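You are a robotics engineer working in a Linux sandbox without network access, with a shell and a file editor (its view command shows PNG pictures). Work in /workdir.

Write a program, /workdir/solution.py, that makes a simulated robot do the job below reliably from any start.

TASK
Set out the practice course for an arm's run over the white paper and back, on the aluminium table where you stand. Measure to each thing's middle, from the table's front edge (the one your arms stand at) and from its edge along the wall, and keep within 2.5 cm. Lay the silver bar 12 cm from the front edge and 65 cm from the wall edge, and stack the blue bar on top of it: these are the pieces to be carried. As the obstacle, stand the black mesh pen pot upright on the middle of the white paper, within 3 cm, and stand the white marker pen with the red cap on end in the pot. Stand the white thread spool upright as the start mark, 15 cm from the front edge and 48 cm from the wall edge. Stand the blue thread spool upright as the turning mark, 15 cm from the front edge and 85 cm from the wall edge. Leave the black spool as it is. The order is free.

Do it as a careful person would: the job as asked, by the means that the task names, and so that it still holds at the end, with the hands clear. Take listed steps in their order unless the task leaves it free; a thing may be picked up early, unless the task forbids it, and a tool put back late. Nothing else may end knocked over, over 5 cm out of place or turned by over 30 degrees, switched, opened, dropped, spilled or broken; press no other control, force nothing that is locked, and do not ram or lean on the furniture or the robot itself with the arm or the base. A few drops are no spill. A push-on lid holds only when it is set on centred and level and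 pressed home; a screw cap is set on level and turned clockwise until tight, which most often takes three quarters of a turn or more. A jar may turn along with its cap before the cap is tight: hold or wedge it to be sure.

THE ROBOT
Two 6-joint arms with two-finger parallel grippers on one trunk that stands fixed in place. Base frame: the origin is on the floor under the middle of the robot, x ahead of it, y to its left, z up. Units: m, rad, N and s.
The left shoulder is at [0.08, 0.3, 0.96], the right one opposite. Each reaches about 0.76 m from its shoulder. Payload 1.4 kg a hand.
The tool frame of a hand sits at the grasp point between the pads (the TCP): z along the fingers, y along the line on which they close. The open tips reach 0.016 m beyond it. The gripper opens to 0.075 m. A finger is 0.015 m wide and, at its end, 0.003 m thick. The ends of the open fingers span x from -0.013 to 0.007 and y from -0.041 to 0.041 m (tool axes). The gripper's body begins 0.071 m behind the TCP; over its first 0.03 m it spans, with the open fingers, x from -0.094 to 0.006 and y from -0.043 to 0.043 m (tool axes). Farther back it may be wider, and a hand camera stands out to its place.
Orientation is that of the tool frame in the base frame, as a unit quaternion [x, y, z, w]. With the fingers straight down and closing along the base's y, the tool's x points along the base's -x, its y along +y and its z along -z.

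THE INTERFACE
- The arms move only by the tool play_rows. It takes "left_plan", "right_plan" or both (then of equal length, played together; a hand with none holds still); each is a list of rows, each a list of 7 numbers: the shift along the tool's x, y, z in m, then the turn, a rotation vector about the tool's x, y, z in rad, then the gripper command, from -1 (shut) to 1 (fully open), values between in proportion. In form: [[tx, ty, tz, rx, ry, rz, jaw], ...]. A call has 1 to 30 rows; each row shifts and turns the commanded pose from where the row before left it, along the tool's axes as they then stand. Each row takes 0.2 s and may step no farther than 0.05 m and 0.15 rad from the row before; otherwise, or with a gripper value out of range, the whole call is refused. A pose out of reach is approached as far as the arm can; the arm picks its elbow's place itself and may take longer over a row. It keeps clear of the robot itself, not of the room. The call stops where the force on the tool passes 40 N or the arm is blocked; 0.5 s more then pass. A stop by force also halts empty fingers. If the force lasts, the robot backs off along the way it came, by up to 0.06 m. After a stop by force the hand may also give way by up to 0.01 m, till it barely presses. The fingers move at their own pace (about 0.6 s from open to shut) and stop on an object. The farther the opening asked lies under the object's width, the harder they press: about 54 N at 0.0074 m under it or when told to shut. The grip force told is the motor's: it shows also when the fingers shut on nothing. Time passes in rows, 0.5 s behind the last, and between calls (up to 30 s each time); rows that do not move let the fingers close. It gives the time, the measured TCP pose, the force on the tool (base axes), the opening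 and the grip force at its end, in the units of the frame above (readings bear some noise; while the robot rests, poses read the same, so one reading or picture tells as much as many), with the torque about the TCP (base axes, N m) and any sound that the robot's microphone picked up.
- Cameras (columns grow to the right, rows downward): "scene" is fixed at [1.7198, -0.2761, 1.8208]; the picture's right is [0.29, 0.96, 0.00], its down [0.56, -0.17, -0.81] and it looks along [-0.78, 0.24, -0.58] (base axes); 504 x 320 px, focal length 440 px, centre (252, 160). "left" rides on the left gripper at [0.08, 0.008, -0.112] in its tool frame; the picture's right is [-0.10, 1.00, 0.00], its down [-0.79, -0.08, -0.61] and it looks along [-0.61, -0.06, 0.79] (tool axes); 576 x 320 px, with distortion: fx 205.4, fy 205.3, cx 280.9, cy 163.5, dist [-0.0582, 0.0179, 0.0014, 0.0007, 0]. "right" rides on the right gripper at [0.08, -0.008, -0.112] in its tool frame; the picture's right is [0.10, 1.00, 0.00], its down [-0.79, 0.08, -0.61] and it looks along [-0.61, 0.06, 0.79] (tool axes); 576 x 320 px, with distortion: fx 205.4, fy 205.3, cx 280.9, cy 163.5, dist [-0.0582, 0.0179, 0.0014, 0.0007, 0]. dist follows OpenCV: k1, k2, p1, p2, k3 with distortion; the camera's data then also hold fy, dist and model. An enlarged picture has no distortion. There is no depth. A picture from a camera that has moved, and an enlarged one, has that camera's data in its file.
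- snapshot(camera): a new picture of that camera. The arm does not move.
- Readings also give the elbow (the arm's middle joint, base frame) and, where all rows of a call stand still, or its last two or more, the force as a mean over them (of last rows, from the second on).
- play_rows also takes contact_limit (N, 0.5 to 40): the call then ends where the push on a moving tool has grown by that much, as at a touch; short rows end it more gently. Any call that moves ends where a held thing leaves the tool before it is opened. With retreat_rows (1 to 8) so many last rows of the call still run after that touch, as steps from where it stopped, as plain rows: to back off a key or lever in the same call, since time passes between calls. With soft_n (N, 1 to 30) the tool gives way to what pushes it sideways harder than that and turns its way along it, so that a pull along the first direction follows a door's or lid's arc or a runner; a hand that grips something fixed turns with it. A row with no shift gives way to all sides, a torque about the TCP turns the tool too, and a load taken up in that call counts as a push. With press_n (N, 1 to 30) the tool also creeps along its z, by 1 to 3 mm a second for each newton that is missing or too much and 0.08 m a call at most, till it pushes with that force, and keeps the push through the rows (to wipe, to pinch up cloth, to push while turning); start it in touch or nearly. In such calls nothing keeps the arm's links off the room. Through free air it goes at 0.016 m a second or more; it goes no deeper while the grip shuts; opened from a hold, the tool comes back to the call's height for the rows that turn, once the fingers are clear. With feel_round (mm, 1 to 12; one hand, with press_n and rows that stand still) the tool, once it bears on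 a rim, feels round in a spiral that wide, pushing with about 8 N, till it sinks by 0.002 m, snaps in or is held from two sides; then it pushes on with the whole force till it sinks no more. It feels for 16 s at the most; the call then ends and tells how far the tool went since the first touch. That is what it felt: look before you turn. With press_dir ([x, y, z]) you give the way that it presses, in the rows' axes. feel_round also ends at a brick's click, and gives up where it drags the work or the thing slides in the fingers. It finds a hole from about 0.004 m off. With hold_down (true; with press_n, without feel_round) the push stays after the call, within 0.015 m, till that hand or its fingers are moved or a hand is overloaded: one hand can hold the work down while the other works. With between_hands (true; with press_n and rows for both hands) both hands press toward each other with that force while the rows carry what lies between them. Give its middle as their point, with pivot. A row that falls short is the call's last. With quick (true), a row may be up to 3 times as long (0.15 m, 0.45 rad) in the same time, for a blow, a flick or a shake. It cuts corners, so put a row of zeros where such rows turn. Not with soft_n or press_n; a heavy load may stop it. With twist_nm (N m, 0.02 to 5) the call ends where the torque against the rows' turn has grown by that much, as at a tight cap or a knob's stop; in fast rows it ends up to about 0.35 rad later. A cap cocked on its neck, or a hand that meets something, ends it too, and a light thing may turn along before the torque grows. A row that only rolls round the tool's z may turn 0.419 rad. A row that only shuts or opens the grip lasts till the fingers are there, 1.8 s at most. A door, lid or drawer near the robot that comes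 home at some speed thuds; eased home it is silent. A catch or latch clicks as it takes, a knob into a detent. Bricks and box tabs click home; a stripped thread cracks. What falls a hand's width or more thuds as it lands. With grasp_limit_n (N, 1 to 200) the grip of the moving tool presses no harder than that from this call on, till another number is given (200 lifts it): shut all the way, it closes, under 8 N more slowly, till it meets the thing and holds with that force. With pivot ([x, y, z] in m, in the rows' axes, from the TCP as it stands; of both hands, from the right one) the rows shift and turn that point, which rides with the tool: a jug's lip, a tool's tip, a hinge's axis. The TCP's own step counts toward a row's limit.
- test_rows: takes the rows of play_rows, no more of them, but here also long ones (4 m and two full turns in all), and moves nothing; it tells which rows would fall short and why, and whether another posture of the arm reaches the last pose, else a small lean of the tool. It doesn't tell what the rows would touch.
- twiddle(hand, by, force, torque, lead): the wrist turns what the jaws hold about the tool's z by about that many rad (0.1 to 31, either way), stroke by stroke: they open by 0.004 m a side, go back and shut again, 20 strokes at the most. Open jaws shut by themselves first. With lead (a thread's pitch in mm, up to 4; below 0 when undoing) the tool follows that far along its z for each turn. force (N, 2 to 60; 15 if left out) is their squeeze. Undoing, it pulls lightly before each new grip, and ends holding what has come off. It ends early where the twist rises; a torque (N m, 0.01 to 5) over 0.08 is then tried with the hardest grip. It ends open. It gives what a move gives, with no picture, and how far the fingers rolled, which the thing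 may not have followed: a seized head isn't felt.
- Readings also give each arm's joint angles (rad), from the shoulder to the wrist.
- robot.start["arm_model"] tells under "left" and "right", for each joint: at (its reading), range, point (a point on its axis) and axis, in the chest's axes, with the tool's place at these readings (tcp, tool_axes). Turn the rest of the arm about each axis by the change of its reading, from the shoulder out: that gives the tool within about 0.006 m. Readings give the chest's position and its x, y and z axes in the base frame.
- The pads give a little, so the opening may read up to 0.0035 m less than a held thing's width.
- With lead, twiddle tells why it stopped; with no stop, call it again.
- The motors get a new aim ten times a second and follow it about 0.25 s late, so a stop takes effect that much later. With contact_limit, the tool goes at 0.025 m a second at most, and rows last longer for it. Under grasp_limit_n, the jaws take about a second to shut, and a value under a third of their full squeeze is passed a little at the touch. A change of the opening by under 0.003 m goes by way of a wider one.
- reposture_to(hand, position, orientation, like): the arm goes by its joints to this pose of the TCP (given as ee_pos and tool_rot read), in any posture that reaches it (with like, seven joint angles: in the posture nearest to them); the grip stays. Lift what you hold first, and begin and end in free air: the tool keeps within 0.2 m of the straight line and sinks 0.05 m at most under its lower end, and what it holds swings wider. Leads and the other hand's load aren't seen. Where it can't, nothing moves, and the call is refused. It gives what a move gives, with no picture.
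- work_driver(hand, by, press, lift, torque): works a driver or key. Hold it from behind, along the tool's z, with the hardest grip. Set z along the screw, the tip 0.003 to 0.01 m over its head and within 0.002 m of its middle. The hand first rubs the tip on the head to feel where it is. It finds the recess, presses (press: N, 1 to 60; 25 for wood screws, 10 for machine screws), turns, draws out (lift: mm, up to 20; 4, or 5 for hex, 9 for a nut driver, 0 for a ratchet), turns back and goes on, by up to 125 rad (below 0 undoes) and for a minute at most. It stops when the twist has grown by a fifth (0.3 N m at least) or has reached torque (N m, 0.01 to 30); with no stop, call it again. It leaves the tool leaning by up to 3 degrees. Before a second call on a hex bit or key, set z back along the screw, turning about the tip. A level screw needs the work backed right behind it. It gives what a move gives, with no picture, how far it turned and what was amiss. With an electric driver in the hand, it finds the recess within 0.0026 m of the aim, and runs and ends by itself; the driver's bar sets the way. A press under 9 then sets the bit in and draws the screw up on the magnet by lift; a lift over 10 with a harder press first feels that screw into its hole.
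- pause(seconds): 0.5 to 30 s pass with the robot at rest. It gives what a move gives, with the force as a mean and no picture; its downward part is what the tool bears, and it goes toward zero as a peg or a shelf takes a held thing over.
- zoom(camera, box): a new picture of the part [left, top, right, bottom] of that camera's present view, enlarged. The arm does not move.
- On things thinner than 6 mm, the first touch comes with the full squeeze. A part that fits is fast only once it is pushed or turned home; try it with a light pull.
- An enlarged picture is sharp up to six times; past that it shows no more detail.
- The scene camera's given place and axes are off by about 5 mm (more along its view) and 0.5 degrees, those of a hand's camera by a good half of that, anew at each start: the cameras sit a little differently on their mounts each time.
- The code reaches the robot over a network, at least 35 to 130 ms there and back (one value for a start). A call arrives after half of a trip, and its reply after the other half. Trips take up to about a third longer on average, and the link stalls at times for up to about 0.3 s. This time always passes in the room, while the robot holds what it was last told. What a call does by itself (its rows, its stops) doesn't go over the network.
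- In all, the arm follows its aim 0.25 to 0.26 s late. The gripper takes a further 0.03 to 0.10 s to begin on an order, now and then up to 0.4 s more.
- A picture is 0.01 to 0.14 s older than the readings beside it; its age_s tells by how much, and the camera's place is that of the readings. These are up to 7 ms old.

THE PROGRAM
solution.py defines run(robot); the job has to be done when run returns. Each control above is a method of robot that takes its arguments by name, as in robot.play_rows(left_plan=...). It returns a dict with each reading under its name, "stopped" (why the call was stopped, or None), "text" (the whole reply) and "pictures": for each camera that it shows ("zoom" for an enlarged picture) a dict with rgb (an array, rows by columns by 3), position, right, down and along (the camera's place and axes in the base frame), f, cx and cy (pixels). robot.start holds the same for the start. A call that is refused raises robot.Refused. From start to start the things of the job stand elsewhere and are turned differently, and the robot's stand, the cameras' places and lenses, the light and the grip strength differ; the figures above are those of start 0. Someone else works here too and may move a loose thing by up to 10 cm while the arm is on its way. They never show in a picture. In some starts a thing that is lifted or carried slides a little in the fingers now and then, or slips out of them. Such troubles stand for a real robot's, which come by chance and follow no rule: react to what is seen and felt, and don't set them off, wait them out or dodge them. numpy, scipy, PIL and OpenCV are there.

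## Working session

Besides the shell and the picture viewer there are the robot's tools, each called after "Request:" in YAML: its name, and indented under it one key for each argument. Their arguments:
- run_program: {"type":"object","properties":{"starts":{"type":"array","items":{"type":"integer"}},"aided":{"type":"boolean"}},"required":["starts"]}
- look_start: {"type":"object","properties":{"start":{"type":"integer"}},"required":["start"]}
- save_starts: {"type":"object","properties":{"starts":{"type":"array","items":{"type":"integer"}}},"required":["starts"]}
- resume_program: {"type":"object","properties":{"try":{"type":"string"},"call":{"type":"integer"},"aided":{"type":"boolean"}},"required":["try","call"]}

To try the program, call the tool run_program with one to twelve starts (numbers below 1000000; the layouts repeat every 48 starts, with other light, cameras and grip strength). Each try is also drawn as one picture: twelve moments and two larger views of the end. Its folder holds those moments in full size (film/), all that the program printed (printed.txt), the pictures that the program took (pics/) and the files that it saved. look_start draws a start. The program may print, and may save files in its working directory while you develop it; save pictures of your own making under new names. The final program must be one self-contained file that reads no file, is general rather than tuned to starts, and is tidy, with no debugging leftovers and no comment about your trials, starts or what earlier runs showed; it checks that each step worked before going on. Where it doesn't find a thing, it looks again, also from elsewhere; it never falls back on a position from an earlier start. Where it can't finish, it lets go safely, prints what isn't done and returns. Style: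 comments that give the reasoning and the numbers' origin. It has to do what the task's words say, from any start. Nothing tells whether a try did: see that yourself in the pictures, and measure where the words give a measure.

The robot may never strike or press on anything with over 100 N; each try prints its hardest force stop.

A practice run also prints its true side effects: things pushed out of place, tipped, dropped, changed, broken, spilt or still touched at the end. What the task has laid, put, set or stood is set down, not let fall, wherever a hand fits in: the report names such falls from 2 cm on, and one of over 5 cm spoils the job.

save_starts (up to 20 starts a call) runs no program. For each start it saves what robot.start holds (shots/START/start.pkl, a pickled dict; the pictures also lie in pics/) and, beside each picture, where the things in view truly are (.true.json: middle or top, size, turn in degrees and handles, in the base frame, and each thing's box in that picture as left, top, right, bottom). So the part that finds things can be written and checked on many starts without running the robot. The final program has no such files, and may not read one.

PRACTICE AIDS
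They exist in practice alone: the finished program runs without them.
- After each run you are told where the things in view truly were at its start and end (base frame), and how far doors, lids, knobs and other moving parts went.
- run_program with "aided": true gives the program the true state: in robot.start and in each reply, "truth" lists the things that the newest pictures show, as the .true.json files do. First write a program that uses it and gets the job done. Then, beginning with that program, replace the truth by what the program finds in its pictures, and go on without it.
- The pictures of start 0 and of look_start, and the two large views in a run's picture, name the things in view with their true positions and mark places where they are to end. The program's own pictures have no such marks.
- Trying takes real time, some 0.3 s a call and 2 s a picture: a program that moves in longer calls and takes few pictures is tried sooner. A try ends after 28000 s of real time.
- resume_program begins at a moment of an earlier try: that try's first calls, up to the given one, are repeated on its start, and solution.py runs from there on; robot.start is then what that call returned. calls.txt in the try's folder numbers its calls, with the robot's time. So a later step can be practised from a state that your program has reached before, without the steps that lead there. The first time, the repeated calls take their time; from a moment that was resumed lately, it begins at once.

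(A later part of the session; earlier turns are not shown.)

```bash
cd /workdir && cat build.sh && wc -l src/*.py && cat src/p5_act.py
```

```text
#!/bin/bash
cd /workdir; cat src/p*.py > solution.py; if [ "$1" != final ]; then cat dev/spy.py >> solution.py; fi; python3 -c "import ast;ast.parse(open('solution.py').read())"; wc -l solution.py
  339 src/p1_model.py
  395 src/p2_vision.py
  148 src/p3_calib.py
  488 src/p4_plan.py
  394 src/p5_act.py
 1764 total


# ---------------------------------------------------------------------------- acting

def lookout(x, y, yaw, tilt):
    """A pose for the left hand, high over the table; the right hand's is its mirror image."""
    return np.array([x, y, HIGH, yaw * DEG, tilt * DEG])


MIRROR = np.array([1, -1, 1, -1, 1])
HOME = lookout(0.168, 0.468, 57, 15)    # beside the robot, out of the scene camera's way
CORNER_LOOKOUTS = [lookout(0.30, 0.50, 45, 15), lookout(0.32, 0.44, 55, 20)]
# Near and far and from both sides, so that the error of every joint shows.
LOOKOUTS = [lookout(0.37, 0.26, -12, 15), lookout(0.43, 0.31, -58, 25), lookout(0.52, 0.17, -18, 40),
            lookout(0.39, 0.12, 28, 25), lookout(0.39, 0.06, -33, 24)]
# For a thing that those do not show: along the front edge, towards the side, and far out.
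MORE_LOOKOUTS = [lookout(0.28, 0.14, -20, 0), lookout(0.28, 0.36, 15, 0), lookout(0.46, 0.40, 25, 20),
                 lookout(0.56, 0.24, -45, 35)]

TRAVEL, CARRY, CREEP = 0.028, 0.016, 0.005      # mean step of a row
TRIES = 8       # moves for one thing's sake; with things in its way it needs up to four
TOUCH = 14      # N; the joints' friction alone changes the reading by up to about 10


class Hitch(Exception):
    """A step did not go as planned.  moved names the things whose places are in doubt."""

    def __init__(self, reason, moved=()):
        super().__init__(reason)
        self.moved = set(moved)


class Worker:
    """The robot at the table, with what it knows of both."""

    def __init__(self, robot):
        self.robot = robot
        self.readings = dict(robot.start)
        self.arms = [Arm(side, robot.start["arm_model"][side]) for side in ("left", "right")]
        self.openings = {arm: OPENING for arm in self.arms}     # as commanded; 0 while gripping
        self.tiles = tiles(View(robot.start["pictures"]["scene"]))
        self.scene_camera = None
        self.table = None
        self.things = {}
        self.planner = None
        self.false_alarms = set()   # things that seemed to have moved, but had not

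    def call(self, tool, **arguments):
        reply = getattr(self.robot, tool)(**arguments)
        self.readings.update(reply)
        return reply

    # ------------------------------------------------------------------------ moving

    def pose(self, arm):
        """Where the tool truly is, as (x, y, z, yaw, tilt)."""
        tcp, axes = arm.true(*arm.read(self.readings))
        yaw = np.arctan2(-axes[0, 1], axes[1, 1])
        return np.r_[tcp, yaw, np.arctan2(axes[:, 2] @ heading(yaw), -axes[2, 2])]

    def width(self, arm):
        return self.readings[arm.side + "_grip_width"]

    def play(self, arm, steps, openings, **options):
        """Play rows of tool steps and openings.  Gives why they were stopped, if they were."""
        rows = np.c_[steps, 2 * np.broadcast_to(openings, len(steps)) / OPENING - 1]
        return self.call("play_rows", **{arm.side + "_plan": rows.tolist()}, **options)["stopped"]

    def set_fingers(self, arm, *openings):
        """Take the fingers through the openings, with the hand at rest."""
        self.openings[arm] = openings[-1]
        self.play(arm, np.zeros((len(openings) + 1, 6)), [*openings, openings[-1]])

    def go(self, arm, goal, pace, **options):
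        """Go straight to a pose, easing in and out.  Gives why the move was stopped, if it was.

        The rows span the way from the measured pose, so the arm's sag is made up for.
        """
        start = self.pose(arm)
        count = int(max(np.linalg.norm((goal - start)[:3]),
                        np.linalg.norm((goal - start)[3:]) / 3.2) / pace) + 2
        if count > 30:
            return self.go(arm, (start + goal) / 2, pace, **options) or self.go(arm, goal, pace, **options)
        shares = np.linspace(0, 1, count + 1)[1:, None]
        poses = start + shares ** 2 * (3 - 2 * shares) * (goal - start)
        frames = [arm.read(self.readings), *zip(*arm.command(poses[:, :3], tool_axes(poses)))]
        steps = [np.r_[(after - before) @ axes, Rotation.from_matrix(axes.T @ turned).as_rotvec()]
                 for (before, axes), (after, turned) in zip(frames, frames[1:])]
        return self.play(arm, steps, self.openings[arm], **options)

    def reach(self, arm, goal, pace, within=0.008, **options):
        """Go to a pose and make sure of it: friction lets the arm come to rest short of its aim."""
        for _ in range(4):
            stopped = self.go(arm, goal, pace, **options)
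            if stopped:
                raise Hitch(f"the {arm.side} arm was stopped: {stopped}")
            off = np.linalg.norm((self.pose(arm) - goal) * [1, 1, 1, 0.07, 0.04])
            if off < within:
                return
            pace = CREEP    # a quick short step would set the soft arm swinging
        if off > within + 0.008:
            raise Hitch(f"the {arm.side} arm stays {off:.3f} m off its aim")

    def travel(self, arm, goal):
        """Take the empty hand to a pose, clear of everything on the map."""
        way = [goal]
        if self.planner:
            way = route(arm, self.table, self.planner.others(), self.pose(arm), goal,
                        hand_spheres(self.openings[arm]), loaded=False)
        if way is None:
            raise Hitch(f"no clear way for the {arm.side} hand")
        for pose in way:
            self.reach(arm, pose, TRAVEL)

    def withdraw(self, arm):
        """Take the hand home.  If something bars the way, draw back a little and plan anew."""
        for tries_left in (2, 1, 0):
            try:
                self.travel(arm, HOME * MIRROR ** (arm.sign < 0))
                break
            except Hitch:
                if not tries_left:
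                    raise
                self.go(arm, backed(self.pose(arm), BACK / 2), CARRY)
        if self.openings[arm] < OPENING:
            self.set_fingers(arm, OPENING)

    # ------------------------------------------------------------------------ looking

    def scene_view(self):
        view = stitch([self.call("zoom", camera="scene", box=box)["pictures"]["zoom"]
                       for box in self.tiles])
        if self.scene_camera:
            view.place, view.axes = self.scene_camera
        for arm in self.arms:
            for piece in arm_pieces(arm, self.readings):
                view.cover(view.blind, piece, 2)
        return view

    def hand_view(self, arm):
        picture = self.call("snapshot", camera=arm.side)["pictures"][arm.side]
        return HandView(picture, arm, self.readings)

    def tour(self, arm, lookouts):
        """Hand pictures from high over the table."""
        views = []
        for pose in lookouts:
            self.reach(arm, pose * MIRROR ** (arm.sign < 0), TRAVEL, within=0.015)
            views.append(self.hand_view(arm))
        self.withdraw(arm)
        return views

    def on_table(self, places):
        """Which places could hold a loose thing within reach."""
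        if self.table is None:
            return (places[:, 0] > 0.28) & (places[:, 0] < 0.84) & (abs(places[:, 1] - 0.07) < 0.6)
        front, wall, _ = self.table.measure(places).T
        return ((front > 0.005) & (front < 0.56) & (wall > 0.01) & (wall < TABLE_WIDTH - 0.01)
                & (room(self.table, [], places[:, None]) > 0.02))

    def take_stock(self, views, expected, anywhere=False):
        """What the views show: first the things that are where expected, then, if so asked, the rest."""
        found = {}
        for area in (None, self.on_table)[:1 + anywhere]:
            for name in SHAPES:
                known = found if area else {**expected, **found}
                others = [thing for thing in known.values() if thing.name != name]
                thing = name not in found and locate(views, name, others, expected.get(name), area)
                if thing:
                    found[name] = thing
                # The blue bar all but hides the silver one, but could not lie that high without it.
                if thing and on_top(thing):
                    silver = expected.get("silver bar")
                    found["silver bar"] = (silver if silver and bears(silver, thing)
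                                           else resting("silver bar", thing.centre, thing.yaw, LYING))
            potted = any(map(in_pot, expected.values()))
            for view in views if "pot" in found and (potted or area) else ():
                if "marker" not in found and (marker := marker_in_pot(view, found["pot"])):
                    found["marker"] = marker
        return found

    def survey(self, in_doubt=False):
        """Renew the map.  The scene camera alone can confirm it, but has too many blind spots to
        tell where a thing has gone: for that the hand cameras look as well."""
        expected, hands = dict(self.things), []
        found = {} if in_doubt else self.take_stock([self.scene_view()], expected)
        for lookouts in (LOOKOUTS, MORE_LOOKOUTS):
            if not found.keys() >= {"paper", *ORDER}:
                hands += [view for arm in self.arms for view in self.tour(arm, lookouts)]
                found = self.take_stock([self.scene_view(), *hands], expected, anywhere=True)
        self.things.clear()
        # Paper and black spool are not handled, so if they are not seen, they are only hidden.
        self.things.update({name: expected[name] for name in ("paper", "black spool") if name in expected})
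        self.things.update(found)

    def get_bearings(self):
        """Calibrate the arms and cameras, map the things and find the table's edges."""
        left, right = self.arms
        # Both hands start close over the table: up by 0.145 m, and back by 0.04 m to stay in reach.
        rise = [[0.01, 0, -0.036, 0, 0, 0, 1]] * 4
        self.call("play_rows", left_plan=rise, right_plan=rise)
        self.withdraw(right)
        hands = self.tour(left, CORNER_LOOKOUTS[:1] + LOOKOUTS) + self.tour(right, LOOKOUTS)
        scene = self.scene_view()
        self.things, sightings = calibrate(scene, hands, self.arms, self.take_stock([scene], {}, True))
        for arm in self.arms:
            if sum(view is not scene and view.arm is arm for view, _, _ in sightings) < 8:
                raise Hitch(f"the {arm.side} hand's camera sees too little to calibrate the arm")
        self.scene_camera = scene.place, scene.axes
        self.table = (find_table(hands[0], scene, self.things)
                      or find_table(self.tour(left, CORNER_LOOKOUTS[1:])[0], scene, self.things))
        if self.table is None:
            raise Hitch("the table's corner is not to be seen")
        self.things = self.take_stock([scene, *hands], self.things, anywhere=True)
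        if len(self.things) < len(SHAPES):
            self.survey(in_doubt=True)
        if "paper" not in self.things:
            raise Hitch("the white paper is not to be seen")

    def strays(self, held=None):
        """Names of the things that the scene camera no longer shows where the map has them.

        The paper is in nobody's way, and it slides a little whenever something is lifted off it.
        """
        view, names = self.scene_view(), set()
        things = {**self.things, held.name: held} if held else self.things
        for name, thing in things.items():
            under = name == "silver bar" and any(map(on_top, self.things.values()))
            if thing is held or under or name == "paper" or thing.lean not in thing.shape.rests:
                continue
            others = [other for other in things.values() if other is not thing]
            fit = refine([view], thing, others)
            if fit.visible > 0.6 and (fit.support < 0.5 or fit.thing.away(thing) > 0.012):
                names.add(name)
        return names

    def expect_none(self, strays):
        if strays - self.false_alarms:
            raise Hitch("no longer where it was: " + ", ".join(sorted(strays)), strays)

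    # ------------------------------------------------------------------------ handling

    def aim(self, move):
        """From just before the thing, see that all is as mapped.  Gives the corrected grasp."""
        thing = move.thing
        strays = self.strays()
        seen = locate([self.hand_view(move.arm)], thing.name, self.planner.others(thing.name), thing,
                      lambda places: apart(places, thing.centre) < 0.02)
        twist = wrap(seen.yaw - thing.yaw, thing.shape.period) * thing.lying if seen else 0.0
        if not seen or seen.lean != thing.lean or seen.away(thing) > 0.016 or abs(twist) > 10 * DEG:
            strays.add(thing.name)
            seen, twist = thing, 0.0
        self.expect_none(strays)
        # The camera looks along the table, so it judges sideways better than the map, but not ahead.
        sideways = heading(move.grasp[3] + np.pi / 2)
        shift = seen.centre - thing.centre + (turn(2, twist) - np.eye(3)) @ (move.grasp[:3] - thing.centre)
        return move.grasp + np.r_[(shift @ sideways) * sideways, twist, 0]

    def holds(self, move):
        """Whether the fingers stand as far apart as the thing is thick."""
        thick = 0.004 if move.thing.name == "pot" else 2 * move.thing.shape.radius
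        return max(thick - 0.008, 0.0006) < self.width(move.arm) < thick + 0.012

    def sees_cap(self, move):
        """Whether the held marker's cap is within about 25 mm of where the grip should have it."""
        view, pose, marker = self.hand_view(move.arm), self.pose(move.arm), move.thing
        ridge = marker.centre + np.outer(np.linspace(0.028, 0.062, 12), marker.axes[:, 2]) + 0.008 * UP
        ridge = pose[:3] + (ridge - move.grasp[:3]) @ tool_axes(move.grasp) @ tool_axes(pose).T
        return np.mean(sample(view.cue("red"), view.pixels(ridge)) > 0.6 * FULL_CONTRAST["red"]) >= 0.5

    def take_hold(self, move, grasp):
        arm = move.arm
        self.reach(arm, backed(grasp, 0.4 * BACK), CARRY, within=0.004)
        self.reach(arm, grasp, CREEP, within=0.0025)
        self.set_fingers(arm, 0.0)
        if not self.holds(move):
            raise Hitch(f"the fingers closed to {self.width(arm):.3f} m on the {move.thing.name}")
        # The marker is as thick all along.  Held too low, it would have far to fall in the pot.
        if in_pot(move.target) and not self.sees_cap(move):
            self.expect_none({"marker"})

    def carry(self, move, pose, within):
        self.reach(move.arm, pose, CARRY, within)
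        if not self.holds(move):
            raise Hitch(f"the {move.thing.name} slipped out")

    def lower(self, arm, above, place):
        """Lower the load from above till it stands.  Gives how far over its place it did so.

        The force reading is too coarse for so light a touch, but the arm is soft: the load stands
        when the arm no longer follows a step down.  Friction halts it too, at the outset for up
        to four steps and later now and then for one, so an early halt has to be confirmed.
        The way not followed is then taken back, or the hand would sink by as much when it opens.
        """
        start = height = self.pose(arm)[2]
        step, owed, halts = 0.01, 0.0, 0
        upward = (above - place) / (above - place)[2]
        for _ in range(28):
            before = height
            # Once it may be standing, the load is no longer steered sideways.
            goal = (self.pose(arm) if halts else place + (before - place[2]) * upward) - step * upward
            stopped = self.go(arm, goal, CREEP, contact_limit=TOUCH)
            height = self.pose(arm)[2]
            halts = halts + 1 if before - height < 0.15 * step else 0
            owed = 0.0 if stopped else owed * (halts > 0) + height - goal[2]    # a stop resets the aim
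            enough = 5 if start - height < 0.004 else 3 if height > place[2] + 0.007 else 1
            if halts >= enough or height < place[2] - 0.012:
                break
        self.go(arm, self.pose(arm) + max(owed - step / 2, 0) * upward, CREEP)
        return height - place[2]

    def deliver(self, move, grasp):
        """Carry the held thing to its place and stand it there, or else back where it was."""
        arm, name, passed = move.arm, move.thing.name, []
        try:
            for pose in [arm.swung(grasp, LIFT), *move.way]:
                self.carry(move, pose, 0.007)
                passed.append(pose)
            self.carry(move, move.above, 0.003)
            over_place = replace(move.target, centre=move.target.centre + (move.above - move.place)[:3])
            self.expect_none(self.strays(over_place))
            # A thing that has slid in the fingers stands early, but not by as much as 45 mm.
            if not -0.012 < self.lower(arm, move.above, move.place) < 0.045:
                raise Hitch(f"the {name} did not come to stand where it should")
            if in_pot(move.target):     # beside the pot it would feel the same
                self.expect_none(self.strays(move.target))
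            self.things[name] = move.outcome
        except Hitch:
            if self.holds(move):
                self.put_back(move, passed[::-1], grasp)
            raise

    def put_back(self, move, way, grasp):
        with suppress(Hitch):
            for pose in way:
                self.carry(move, pose, 0.007)
        if self.holds(move):
            place = np.r_[self.pose(move.arm)[:2], grasp[2], self.pose(move.arm)[3:]]
            self.lower(move.arm, raised(place, LIFT), place)

    def let_go(self, arm, opening):
        """Open, rise and only then draw back: friction delays the rising, and a finger might hook.

        A thing that stands a little aslant drops flat when it is let go, and on the paper it may
        bounce.  So the fingers first give way in their smallest steps and keep it caged.
        """
        steps = self.width(arm) + 0.0035 * np.array([1, 1, 1, 1, 2, 2, 3, 3, 4, 4])
        if self.openings[arm] == 0:
            self.set_fingers(arm, *steps.clip(None, opening))
        self.set_fingers(arm, opening)
        pose = self.pose(arm)
        with suppress(Hitch):
            self.reach(arm, arm.swung(pose, LIFT), 2 * CREEP, within=0.005)
            self.reach(arm, backed(pose), CARRY)

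    def carry_out(self, move):
        arm, opening = move.arm, opening_for(move.thing)
        self.openings[arm] = opening
        self.travel(arm, backed(move.grasp))
        grasp = self.aim(move)
        try:
            self.take_hold(move, grasp)
            self.deliver(move, grasp)
        finally:
            self.let_go(arm, opening)

    def work(self):
        self.get_bearings()
        self.planner = Planner(self.arms, self.table, self.things)
        tries = Counter()
        while move := self.planner.next_move([name for name in ORDER if tries[name] < TRIES]):
            tries[self.planner.made_way_for or move.thing.name] += 1
            before, doubted = dict(self.things), set()
            try:
                self.carry_out(move)
                self.false_alarms.clear()
            except Hitch as hitch:
                print("Looking again:", hitch)
                doubted = hitch.moved
                self.planner.failed.append(move)
            self.withdraw(move.arm)
            self.survey(in_doubt=bool(doubted))
            self.false_alarms |= {name for name in doubted & set(self.things)
                                  if self.things[name].away(before[name]) < 0.008}


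def run(robot):
    worker = Worker(robot)
    try:
        worker.work()
    except (Hitch, robot.Refused) as error:
        print("Stopped:", error)
    undone = [name for name in ORDER if not (worker.planner and worker.planner.done(name))]
    print("Not in place: " + ", ".join(undone) if undone else "The course is set out.")
```

```bash
cd /workdir && cat src/p4_plan.py
```

```text
# ---------------------------------------------------------------------------- planning

# Far things come first: when the hand reaches out, its camera hangs low behind it.
ORDER = ["silver bar", "blue bar", "white spool", "pot", "blue spool", "marker"]
BASES = {"blue bar": "silver bar", "marker": "pot"}     # what goes on or into what

MARGIN = 0.01       # least room round hand and load: the calibration is good to about 4 mm
LIFT = 0.028        # loads travel this low, so that one that slips out has not far to fall
BACK = 0.075        # the hand comes and goes from this far off, its fingertips clear of the thing
HIGH = 1.03         # here the fingertips are 3 cm above the tallest thing, the marker in the pot
POT_FLOOR = 0.003
SWING = np.array([1, 1, 1, 0.15, 0.15])     # a turn of 1 rad moves the hand's far parts by 0.15 m


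def opening_for(thing):
    """Wide enough to forgive an error; on the pot's rim narrow, as the wall curves away."""
    return {"pot": 0.034, "marker": 0.05}.get(thing.name, OPENING)


def hand_spheres(opening):
    """The hand as spheres (x, y, z, radius) in tool axes; the fingers' edges are points."""
    edges = [np.linspace(finger[2 * first + face], finger[2 * last + face], count)
             for finger in fingers(opening) for face in (0, 1)
             for first, last, count in ((0, 3, 10), (1, 2, 7), (2, 4, 4), (0, 5, 6))]
    return np.vstack([
        np.pad(np.vstack(edges), ((0, 0), (0, 1))),
        grid((-0.074, -0.044, -0.012), (-0.03, 0, 0.03), [-0.08], [0.02]),     # palm
        grid([-0.044], [0], (-0.12, -0.16, -0.2), [0.04]),                     # motor and wrist
        grid((0.0, 0.02, 0.04, 0.06), [0], [-0.12], [0.01]),                   # camera's stalk
        grid([0.088], (-0.008, 0.008), [-0.121], [0.014])])                    # camera


def spheres_at(poses, spheres):
    """Centres of tool-borne spheres at poses; their last-but-one axis runs over the spheres."""
    return poses[..., None, :3] + spheres[:, :3] @ np.swapaxes(tool_axes(poses), -1, -2)


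def surface(thing):
    """Points all over a thing, for finding what it would touch."""
    shape = thing.shape
    radius = shape.radius * (1.3 if "bar" in thing.name else 1)     # out to a bar's edges
    rings = [(radius, z) for z in np.linspace(-0.5, 0.5, 8) * shape.length]
    return lathe(*rings, count=12) @ thing.axes.T + thing.centre


def room(table, things, points, radii=0.0):
    """The least distance of each set of spheres from the things, the wall, desk and feeder."""
    measures = table.measure(points)
    gaps = np.minimum(measures[..., 1], TABLE_WIDTH + 0.02 - measures[..., 1])
    for near, far, least, most, height in FEEDER:
        beyond = np.maximum([near, least, 0] - measures, measures - [far, most, height])
        gaps = np.minimum(gaps, np.linalg.norm(beyond.clip(0), axis=-1))
    for thing in things:
        gaps = np.minimum(gaps, thing.distance(points))
    return (gaps - radii).min(-1)


def raised(poses, height):
    return poses + np.multiply.outer(height, [0, 0, 1, 0, 0])


def backed(poses, distance=BACK):
    """Drawn back, halfway between straight up and along the fingers."""
    lean = poses[..., 4:] / 2
    way = np.cos(lean) * UP - np.sin(lean) * heading(poses[..., 3])
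    return poses + distance * np.concatenate([way, np.zeros_like(way[..., :2])], -1)


def over(arm, poses, target):
    """From where a load is lowered to poses.  The marker has to clear the pot's rim even if it slides."""
    return raised(poses, LIFT + SHAPES["pot"].length + 0.015) if in_pot(target) else arm.swung(poses, LIFT)


def between(first, last):
    """Poses along the straight way, about 12 mm apart."""
    return np.linspace(first, last, int(np.linalg.norm((last - first) * SWING) / 0.012) + 2)


def route(arm, table, things, first, last, spheres, loaded):
    """The cheapest clear way from one pose to another, as poses after the first, or None.

    Ways lead over stations strewn round the two poses.  The cheapest chain of them is checked
    stretch by stretch, and blocked stretches are struck out, till a whole chain is clear.
    A loaded hand stays over the table, and rather goes round a thing than over it.  An empty
    one keeps high, where it is clear of the things even if they are not where the map has them.
    """
    def gaps(poses):
        points = spheres_at(poses, spheres)
        floor = (points[..., 2] - spheres[:, 3]).min(-1) - TABLE_Z
        clear = np.minimum(room(table, things, points, spheres[:, 3]), floor + 0.005)
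        if loaded:
            clear = np.minimum(clear, table.measure(poses[:, :3])[:, 0] - 0.04)
        return clear

    ends = np.array([first, last])
    gaps_at_ends, slack_at_ends = gaps(ends), arm.slack(ends)

    def from_ends(poses):
        return np.linalg.norm((poses[..., None, :] - ends) * SWING, axis=-1)

    def spare(poses):
        """A moving hand trails its aim, so it gets more room than it has at rest at the ends."""
        away = from_ends(poses)
        gap = np.min(gaps_at_ends - 0.003 + 0.15 * away, 1).clip(None, 2.2 * MARGIN)
        slack = np.min(slack_at_ends - 0.02 + away, 1).clip(None, 0.02)
        return np.minimum(gaps(poses) - gap, 0.15 * (arm.slack(poses) - slack))

    dice = np.random.default_rng(0)
    shares = dice.uniform(-0.2, 1.2, (600, 1)).clip(0, 1)
    aside = dice.normal(size=(600, 5)) * [0.05, 0.05, 0, 0.2, 0] * dice.choice([0.2, 1, 2], (600, 1))
    strewn = first + shares * (last - first) + aside
    strewn = raised(strewn, dice.choice([0, 0.025, 0.05, 0.075, 0.1, 0.13], 600))
    strewn[:, 4] = first[4] + (last[4] - first[4]) * dice.uniform(-0.3, 1.3, 600).clip(0, 1)
    stations = np.vstack([ends, strewn[spare(strewn) >= 0][:200]])
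    heights = stations[:, 2:3]
    tolls = 15 * (heights - ends[:, 2].min()) if loaded else 25 * (HIGH - heights).clip(0)
    stretches = (stations - stations[:, None]) * SWING
    lengths = np.linalg.norm(stretches, axis=-1) + 1e-9
    costs = 0.03 + lengths * (1 + tolls + tolls.T)
    checked = set()
    for _ in range(300):
        before = dijkstra(costs, indices=0, return_predecessors=True)[1]
        if before[1] < 0:
            break
        chain = [1]
        while chain[0] != 0:
            chain.insert(0, before[chain[0]])
        for stretch in (pair for pair in zip(chain, chain[1:]) if pair not in checked):
            poses = between(*stations[list(stretch)])
            left = spare(poses)
            if left.min() < 0:
                # Stretches that pass close by the tightest spot are struck out along with it.
                worst = poses[left.argmin()]
                to_worst = ((worst - stations) * SWING)[:, None]
                share = ((to_worst * stretches).sum(-1) / lengths ** 2).clip(0, 1)
                passing = np.linalg.norm(to_worst - share[..., None] * stretches, axis=-1)
                costs[passing < min(0.008 - left.min() / 2, from_ends(worst).min() / 3)] = 0
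                costs[stretch] = 0      # to dijkstra, no link
                break
            checked.add(stretch)
        else:
            return stations[chain[1:]]
    return None


@dataclass
class Move:
    """One pick and place.  grasp and place are tool poses; way leads from above one to the other."""
    arm: Arm
    thing: Thing
    target: Thing
    grasp: np.ndarray
    place: np.ndarray
    load: np.ndarray        # the held thing, as spheres in tool axes
    way: np.ndarray = None

    @property
    def lifted(self):
        return self.arm.swung(self.grasp, LIFT)

    @property
    def above(self):
        return over(self.arm, self.place, self.target)

    @property
    def outcome(self):
        """The target; of a bar's two ends, that one ahead which the move leaves ahead."""
        if not self.target.lying:
            return self.target
        carried = self.thing.yaw + self.place[3] - self.grasp[3]
        return replace(self.target, yaw=carried + wrap(self.target.yaw - carried, np.pi))

    def sweep(self):
        """The room that hand and load take up at the two ends, as centres and radii."""
        hand = hand_spheres(opening_for(self.thing))
        poses = np.array([backed(pose, share * BACK) for pose in (self.grasp, self.place)
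                          for share in (0, 0.5, 1)])
        carried = np.array([self.grasp, self.lifted, self.above, self.place])
        points = [spheres_at(poses, hand).reshape(-1, 3), spheres_at(carried, self.load).reshape(-1, 3)]
        return np.vstack(points), np.r_[np.tile(hand[:, 3], len(poses)), np.zeros(len(points[1]))]

    def gap(self, thing):
        points, radii = self.sweep()
        return (thing.distance(points) - radii).min()


class Grasps:
    """All the ways in which one arm can take hold of a thing, one to a row.

    Each has its tool pose, a cost, the thing's middle in tool axes, and ahead: 1 if a lying
    thing's top points the way the tool leans, -1 if the other way, 0 if the thing stands.
    """

    def __init__(self, arm, thing, askew):
        shape, pot = thing.shape, thing.name == "pot"
        # The pot is wider than the hand opens, so its wall is pinched at one side of the rim.
        sides = (-0.039, 0.039) if pot else (0.0,)
        if pot:
            alongs, best = (0.039, 0.043, 0.047, 0.051), 0.039
        elif "spool" in thing.name:     # above the middle, so that it hangs true
            alongs, best = (0.002, 0.012, 0.022), 0.012
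        else:
            alongs, best = np.linspace(-1, 1, 9) * (shape.length / 2 - 0.014), 0.0
            if "bar" in thing.name:     # its flat faces give a hold even at the very end
                alongs = np.r_[alongs, np.array([-1, 1]) * (shape.length / 2 - 0.006)]
        if thing.lying:
            # A slim thing that lies crosswise is gripped askew and swings round as the fingers shut.
            skews = np.arange(-45, 46, 15) * DEG if askew and shape.radius < 0.02 else (0.0,)
            ahead, skew, tilt, along, side, tips = grid(
                (1, -1), skews, np.r_[-35:50:5, 50:61:2.5] * DEG, alongs, sides,
                (0.004, 0.01, 0.014) if "bar" in thing.name else (0.002,)).T
            yaw = wrap(thing.yaw + skew + np.pi * (ahead < 0))
            # The fingertips reach as low as they may: tips is their height over the table.
            lowest = (FINGER @ np.swapaxes(turn(1, -tilt) @ FINGERS_DOWN, 1, 2))[..., 2].min(1)
            rise = (tips - lowest - shape.radius).clip(0)
            middle = -np.c_[ahead * along, side, rise]
            tcp = thing.centre + np.outer(along, heading(thing.yaw)) + np.outer(rise, UP)
            cost = 2 * abs(skew) + 5000 * tips ** 2
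        else:
            aside, tilt, along, side = grid(np.arange(-90, 91, 10) * DEG,
                                            np.r_[0:65:5, 65:81:2.5] * DEG, alongs, sides).T
            yaw, ahead = arm.bearing(thing.centre) + aside, np.zeros_like(tilt)
            middle = -np.c_[ahead, side, along]
            tcp = thing.centre + np.outer(along, UP)
            cost = 0.5 * tilt ** 2
        poses = np.c_[tcp + side[:, None] * heading(yaw + np.pi / 2), yaw, tilt]
        cost = cost + strain(arm, poses, arm.swung(poses, LIFT)) + 25 * abs(along - best)
        keep = np.isfinite(cost)
        self.poses, self.cost, self.ahead = poses[keep], cost[keep], ahead[keep]
        self.middle = (middle[:, None] @ turn(1, -tilt) @ FINGERS_DOWN)[keep, 0]
        self.crowding = np.full(keep.sum(), np.nan)     # worked out when first needed

    def places(self, arm, target):
        """Tool poses that bring the thing to target, with the grasp and the cost of each."""
        index, shape = np.arange(len(self.poses)), target.shape
        if target.lying:
            index, flip = grid(index, (0, 1) if "bar" in target.name else (0,)).T
            yaw = wrap(target.yaw + np.pi * ((self.ahead[index] < 0) + flip))
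            tilt, lean, middle = self.poses[index, 4], 0.0, target.centre
        else:
            # A lying thing is stood up by tilting the tool.  It may be set down leaning a little,
            # which adds reach: spool and pot right themselves, and the marker comes to lean anyway.
            leans = {"marker": (0, 10, 20), "pot": (0, -4, -8, -12)}.get(
                target.name, (0, -8, 8) if self.ahead.any() else (0,))
            index, aside, lean = grid(index, np.arange(-90, 91, 15) * DEG, np.array(leans) * DEG).T
            index = index.astype(int)
            yaw = arm.bearing(target.centre) + aside
            tilt = self.poses[index, 4] + self.ahead[index] * np.pi / 2 - lean
            out = 0.0 if target.name == "marker" else shape.length / 2 * np.sin(lean)
            rise = shape.radius * abs(np.sin(lean)) - shape.length / 2 * (1 - np.cos(lean))
            middle = target.centre + np.reshape(out, (-1, 1)) * heading(yaw) + np.outer(rise, UP)
        poses = np.c_[np.zeros((len(index), 3)), yaw, tilt]
        poses[:, :3] = middle - (tool_axes(poses) @ self.middle[index, :, None])[..., 0]
        cost = self.cost[index] + 3 * abs(lean) + strain(arm, poses, over(arm, poses, target))
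        if in_pot(target):
            cost[self.ahead[index] < 0] = np.inf        # it is to stand cap up
        keep = np.flatnonzero(np.isfinite(cost))
        return index[keep], poses[keep], cost[keep]


def strain(arm, poses, aboves):
    """The cost of poses for the arm: infinite if it cannot get there, above there and back."""
    slack = np.min([arm.slack(each) for each in (poses, aboves, backed(poses))], 0)
    aside = poses[:, 3] - arm.bearing(poses)
    return np.where(slack > 0.03, 4 * (0.3 - slack).clip(0) + 0.3 * aside ** 2, np.inf)


def crowding(table, others, thing, poses):
    """The cost of poses for the open hand round a thing: infinite if it would touch anything."""
    hand = hand_spheres(opening_for(thing))
    points = spheres_at(np.array([backed(poses, share * BACK) for share in (0, 0.25, 0.6, 1)]), hand)
    gap = room(table, others, points, hand[:, 3])
    # The fingers are meant to come close to the thing and the table; the rest of the hand is not.
    # As the hand is aimed at these two, it may at a price come 3 mm closer still.
    own = np.minimum(thing.distance(points) + 0.006 * (hand[:, 3] == 0),
                     points[..., 2] - TABLE_Z + np.where(hand[:, 3] == 0, 0.0085, 0.003))
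    gap, own = gap.min(0), (own - hand[:, 3]).min((0, 2))
    return np.where(np.minimum(gap, own + 0.003) >= MARGIN,
                    60 * (0.03 - gap).clip(0) + 600 * (MARGIN - own).clip(0), np.inf)


class Planner:
    """Chooses the next move from a map of the table."""

    def __init__(self, arms, table, things):
        self.arms, self.table, self.things = arms, table, things
        self.made_way_for = None    # this thing goes first, before the other is put back
        self.failed = []            # moves that went wrong; their grasps are not the first choice again

    def others(self, *left_out):
        return [thing for name, thing in self.things.items() if name not in ("paper", *left_out)]

    def goal(self, name):
        """Where a thing is to end, once all else is in place."""
        if name in ("pot", "marker"):
            pot = resting("pot", self.things["paper"].centre, 0.0, STANDING)
            if name == "pot":
                return pot
            marker = resting(name, (self.things["pot"] if self.done("pot") else pot).centre, 0.0, STANDING)
            return replace(marker, centre=marker.centre + POT_FLOOR * UP)
        if name == "blue bar":
            below = self.things["silver bar"] if self.done("silver bar") else self.goal("silver bar")
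            return Thing(name, below.centre + 2 * below.shape.radius * UP, below.yaw, LYING)
        return resting(name, self.table.point(*MARKS[name]), self.table.yaw, SHAPES[name].rests[0])

    def goals(self, name):
        """The goal, then some that are as good and may be easier to reach."""
        goal = self.goal(name)
        if name == "silver bar":
            return [goal.shifted(0, 0, angle * DEG) for angle in (0, -20, 20, -45, 45)]
        if name in ("pot", "marker"):
            return [goal] + [goal.shifted(*-0.01 * heading(arm.bearing(goal.centre))[:2])
                             for arm in self.arms]
        return [goal]

    def done(self, name):
        """Whether a thing is in place.  The bounds leave 10 mm of the task's for the map's error."""
        if name not in self.things:
            return False
        thing, goal = self.things[name], self.goal(name)
        if name == "marker":
            return self.done("pot") and not thing.lying
        if name == "blue bar":      # on top, with its middle well inside the lower bar's face
            off = abs((thing.centre - goal.centre) @ goal.axes)
            return self.done("silver bar") and (off < [0.005, 0.008, 0.015]).all()
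        return thing.lean == goal.lean and thing.away(goal) < (0.02 if name == "pot" else 0.015)

    def ready(self, name):
        """Whether the thing is known and what it goes on or into is in place."""
        return name in self.things and (name not in BASES or self.done(BASES[name]))

    def moves(self, thing, targets, others, askew=False):
        """Moves whose two ends are clear, for one target after another, the cheapest first."""
        choices = {arm: Grasps(arm, thing, askew) for arm in self.arms}
        for move in self.failed:
            grasps = choices[move.arm]
            grasps.cost += np.linalg.norm((grasps.poses - move.grasp) * SWING, axis=1) < 0.012
        for target in targets:
            if all(np.isinf(grasps.crowding).all() for grasps in choices.values()):
                return
            found = []
            for arm, grasps in choices.items():
                index, poses, cost = grasps.places(arm, target)
                new = np.unique(index[np.isnan(grasps.crowding[index])])
                if len(new):
                    grasps.crowding[new] = crowding(self.table, others, thing, grasps.poses[new])
                cost = cost + grasps.crowding[index]
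                order = np.argsort(cost)[:np.isfinite(cost).sum()]
                for batch in np.split(order, [150, 600]):
                    total = cost[batch] + crowding(self.table, others, target, poses[batch])
                    if np.isfinite(total).any():
                        found += [(total[i], self.move(arm, thing, target, grasps, index[batch[i]],
                                                       poses[batch[i]]))
                                  for i in np.argsort(total)[:min(3, np.isfinite(total).sum())]]
                        break
            for _, move in sorted(found, key=lambda pair: pair[0]):
                lowered = spheres_at(between(move.above, move.place), move.load)
                if room(self.table, self.beside(move, others), lowered).min() > 0.6 * MARGIN:
                    yield move

    @staticmethod
    def move(arm, thing, target, grasps, index, place):
        grasp = grasps.poses[index]
        held = replace(thing, centre=grasp[:3] + tool_axes(grasp) @ grasps.middle[index], yaw=grasp[3])
        load = np.pad((surface(held) - grasp[:3]) @ tool_axes(grasp), ((0, 0), (0, 1)))
        return Move(arm, thing, target, grasp, place, load)

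    @staticmethod
    def beside(move, others):
        """The things that the load must not touch: not the bar under it, nor a marker in it."""
        def partner(other):
            if other.name == "marker":
                return not other.lying
            return move.thing.name == "blue bar" and other.name == "silver bar" and any(
                end.centre[2] > other.centre[2] + 0.02 for end in (move.thing, move.target))
        return [other for other in others if not partner(other)]

    def routed(self, moves, others):
        """The first of the moves for which there is also a way from one end to the other."""
        for move in islice(moves, 6):
            spheres = np.vstack([hand_spheres(2 * move.thing.shape.radius * (move.thing.name != "pot")),
                                 move.load])
            passed = [other for other in others if not in_pot(other)]
            move.way = route(move.arm, self.table, passed, move.lifted, move.above, spheres, loaded=True)
            if move.way is not None:
                return move
        return None

    def finish(self, thing, others, wanted=None):
        """A move of the thing to its goal, unless it would stand in the way of the wanted move."""
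        if not self.ready(thing.name):
            return None
        goals = [goal for goal in self.goals(thing.name) if not wanted or wanted.gap(goal) > 2 * MARGIN]
        return self.routed(self.moves(thing, goals, others), others)

    def then(self, name):
        """What will stand on the table when the thing's turn comes, later things aside."""
        earlier = [self.things[other] if self.done(other) else self.goal(other)
                   for other in ORDER[:ORDER.index(name)]]
        return earlier + self.others(*ORDER)

    def can_wait(self, thing):
        """Whether the thing, left where it is, can be taken to its goal when its turn comes."""
        then = self.then(thing.name)
        return (room(self.table, then, surface(thing)) > 0.03
                and any(self.moves(thing, self.goals(thing.name), then)))

    def spots(self, thing, taken):
        """Other free places for a thing: first the roomy and handy ones that are little out of its way."""
        goal = self.goal(thing.name)
        yaws = np.arange(-180, 180, 22.5) * DEG if thing.lying else [0.0]
        front, wall, yaw = grid(np.arange(0.06, 0.34, 0.03), np.arange(0.15, 1.1, 0.03), yaws).T
        places = self.table.point(front, wall)
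        points = surface(resting(thing.name, (0, 0), 0.0, thing.lean)) @ turn(2, -yaw)
        points += places[:, None] * [1, 1, 0]
        gap = room(self.table, taken, points)
        free = ((gap > 0.04) & (self.table.measure(points)[..., 0].min(1) > 0.035)
                & (apart(places, self.things["paper"].centre) > 0.17)
                & ((apart(places, thing.centre) > 0.025) | thing.lying & (abs(wrap(yaw - thing.yaw)) > 0.4)))
        # A lying thing is handiest 0.4 m out and pointing away.  A standing one should be in
        # easy reach both of the arm that brings it and of the one that takes it on.
        if thing.lying:
            awkward = np.min([abs(arm.out_to(places) - 0.4) + 0.04 * abs(wrap(yaw - arm.bearing(places)))
                              for arm in self.arms], 0)
        else:
            nearest = [min(self.arms, key=lambda arm: arm.out_to(end.centre)) for end in (thing, goal)]
            awkward = np.max([arm.out_to(places) - 0.52 for arm in nearest], 0).clip(0)
        cost = (awkward + 0.25 * (apart(places, thing.centre) + apart(places, goal.centre))
                + 5 * (0.08 - gap).clip(0))
        return [resting(thing.name, places[i], yaw[i], thing.lean) for i in np.argsort(cost) if free[i]]

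    def park(self, thing, others, wanted=None):
        """A move to a place where the thing can wait, out of the way of the wanted move."""
        spots = (spot for spot in self.spots(thing, others + self.then(thing.name))[:1000]
                 if not wanted or wanted.gap(spot) > 3 * MARGIN)
        last = None
        for move in islice(self.moves(thing, spots, others, askew=True), 200):
            if move.target is not last:
                last, suits = move.target, self.can_wait(move.target)
            if suits and self.routed([move], others):
                return move
        return None

    def advance(self, name):
        """A move that gets the thing on: to its goal, to a better place, or another out of its way.

        What is in the way shows by planning without it.  Things in their place are moved last.
        """
        thing, others = self.things[name], self.others(name)
        for other in others:
            if on_top(other) and bears(thing, other):
                return self.park(other, self.others(other.name))
        loose = [other for other in others
                 if other.name in ORDER and other.name != BASES.get(name) and not in_pot(other)]
        astray = [other for other in loose if not self.done(other.name)]
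        placed = [other for other in loose if other not in astray]
        plans = (self.finish,) if self.can_wait(thing) else (self.finish, self.park)
        for choices in ([[]] + [[other] for other in astray] + [astray],
                        [[other] for other in placed] + [loose]):
            for plan in plans:
                for ignored in choices:
                    wanted = plan(thing, [other for other in others if other not in ignored])
                    if wanted and not ignored:
                        return wanted
                    for other in ignored:
                        if wanted and wanted.gap(other) < 2 * MARGIN:
                            rest = self.others(other.name)
                            aside = self.finish(other, rest, wanted) or self.park(other, rest, wanted)
                            if aside:
                                return aside
        return None

    def next_move(self, names):
        """The next move for the first of the named things that can be got on, or None."""
        # The marker goes last and lies low, so it must not get walled in by the others.
        marker = self.things.get("marker") if "marker" in names and not self.made_way_for else None
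        if marker and marker.lying and not self.done("pot") and not self.can_wait(marker):
            if move := self.park(marker, self.others("marker")):
                return move
        for name in sorted(names, key=lambda name: name != self.made_way_for):
            if self.ready(name) and not self.done(name):
                move = self.advance(name)
                if move:
                    self.made_way_for = name if move.thing.name != name else None
                    return move
        return None
```

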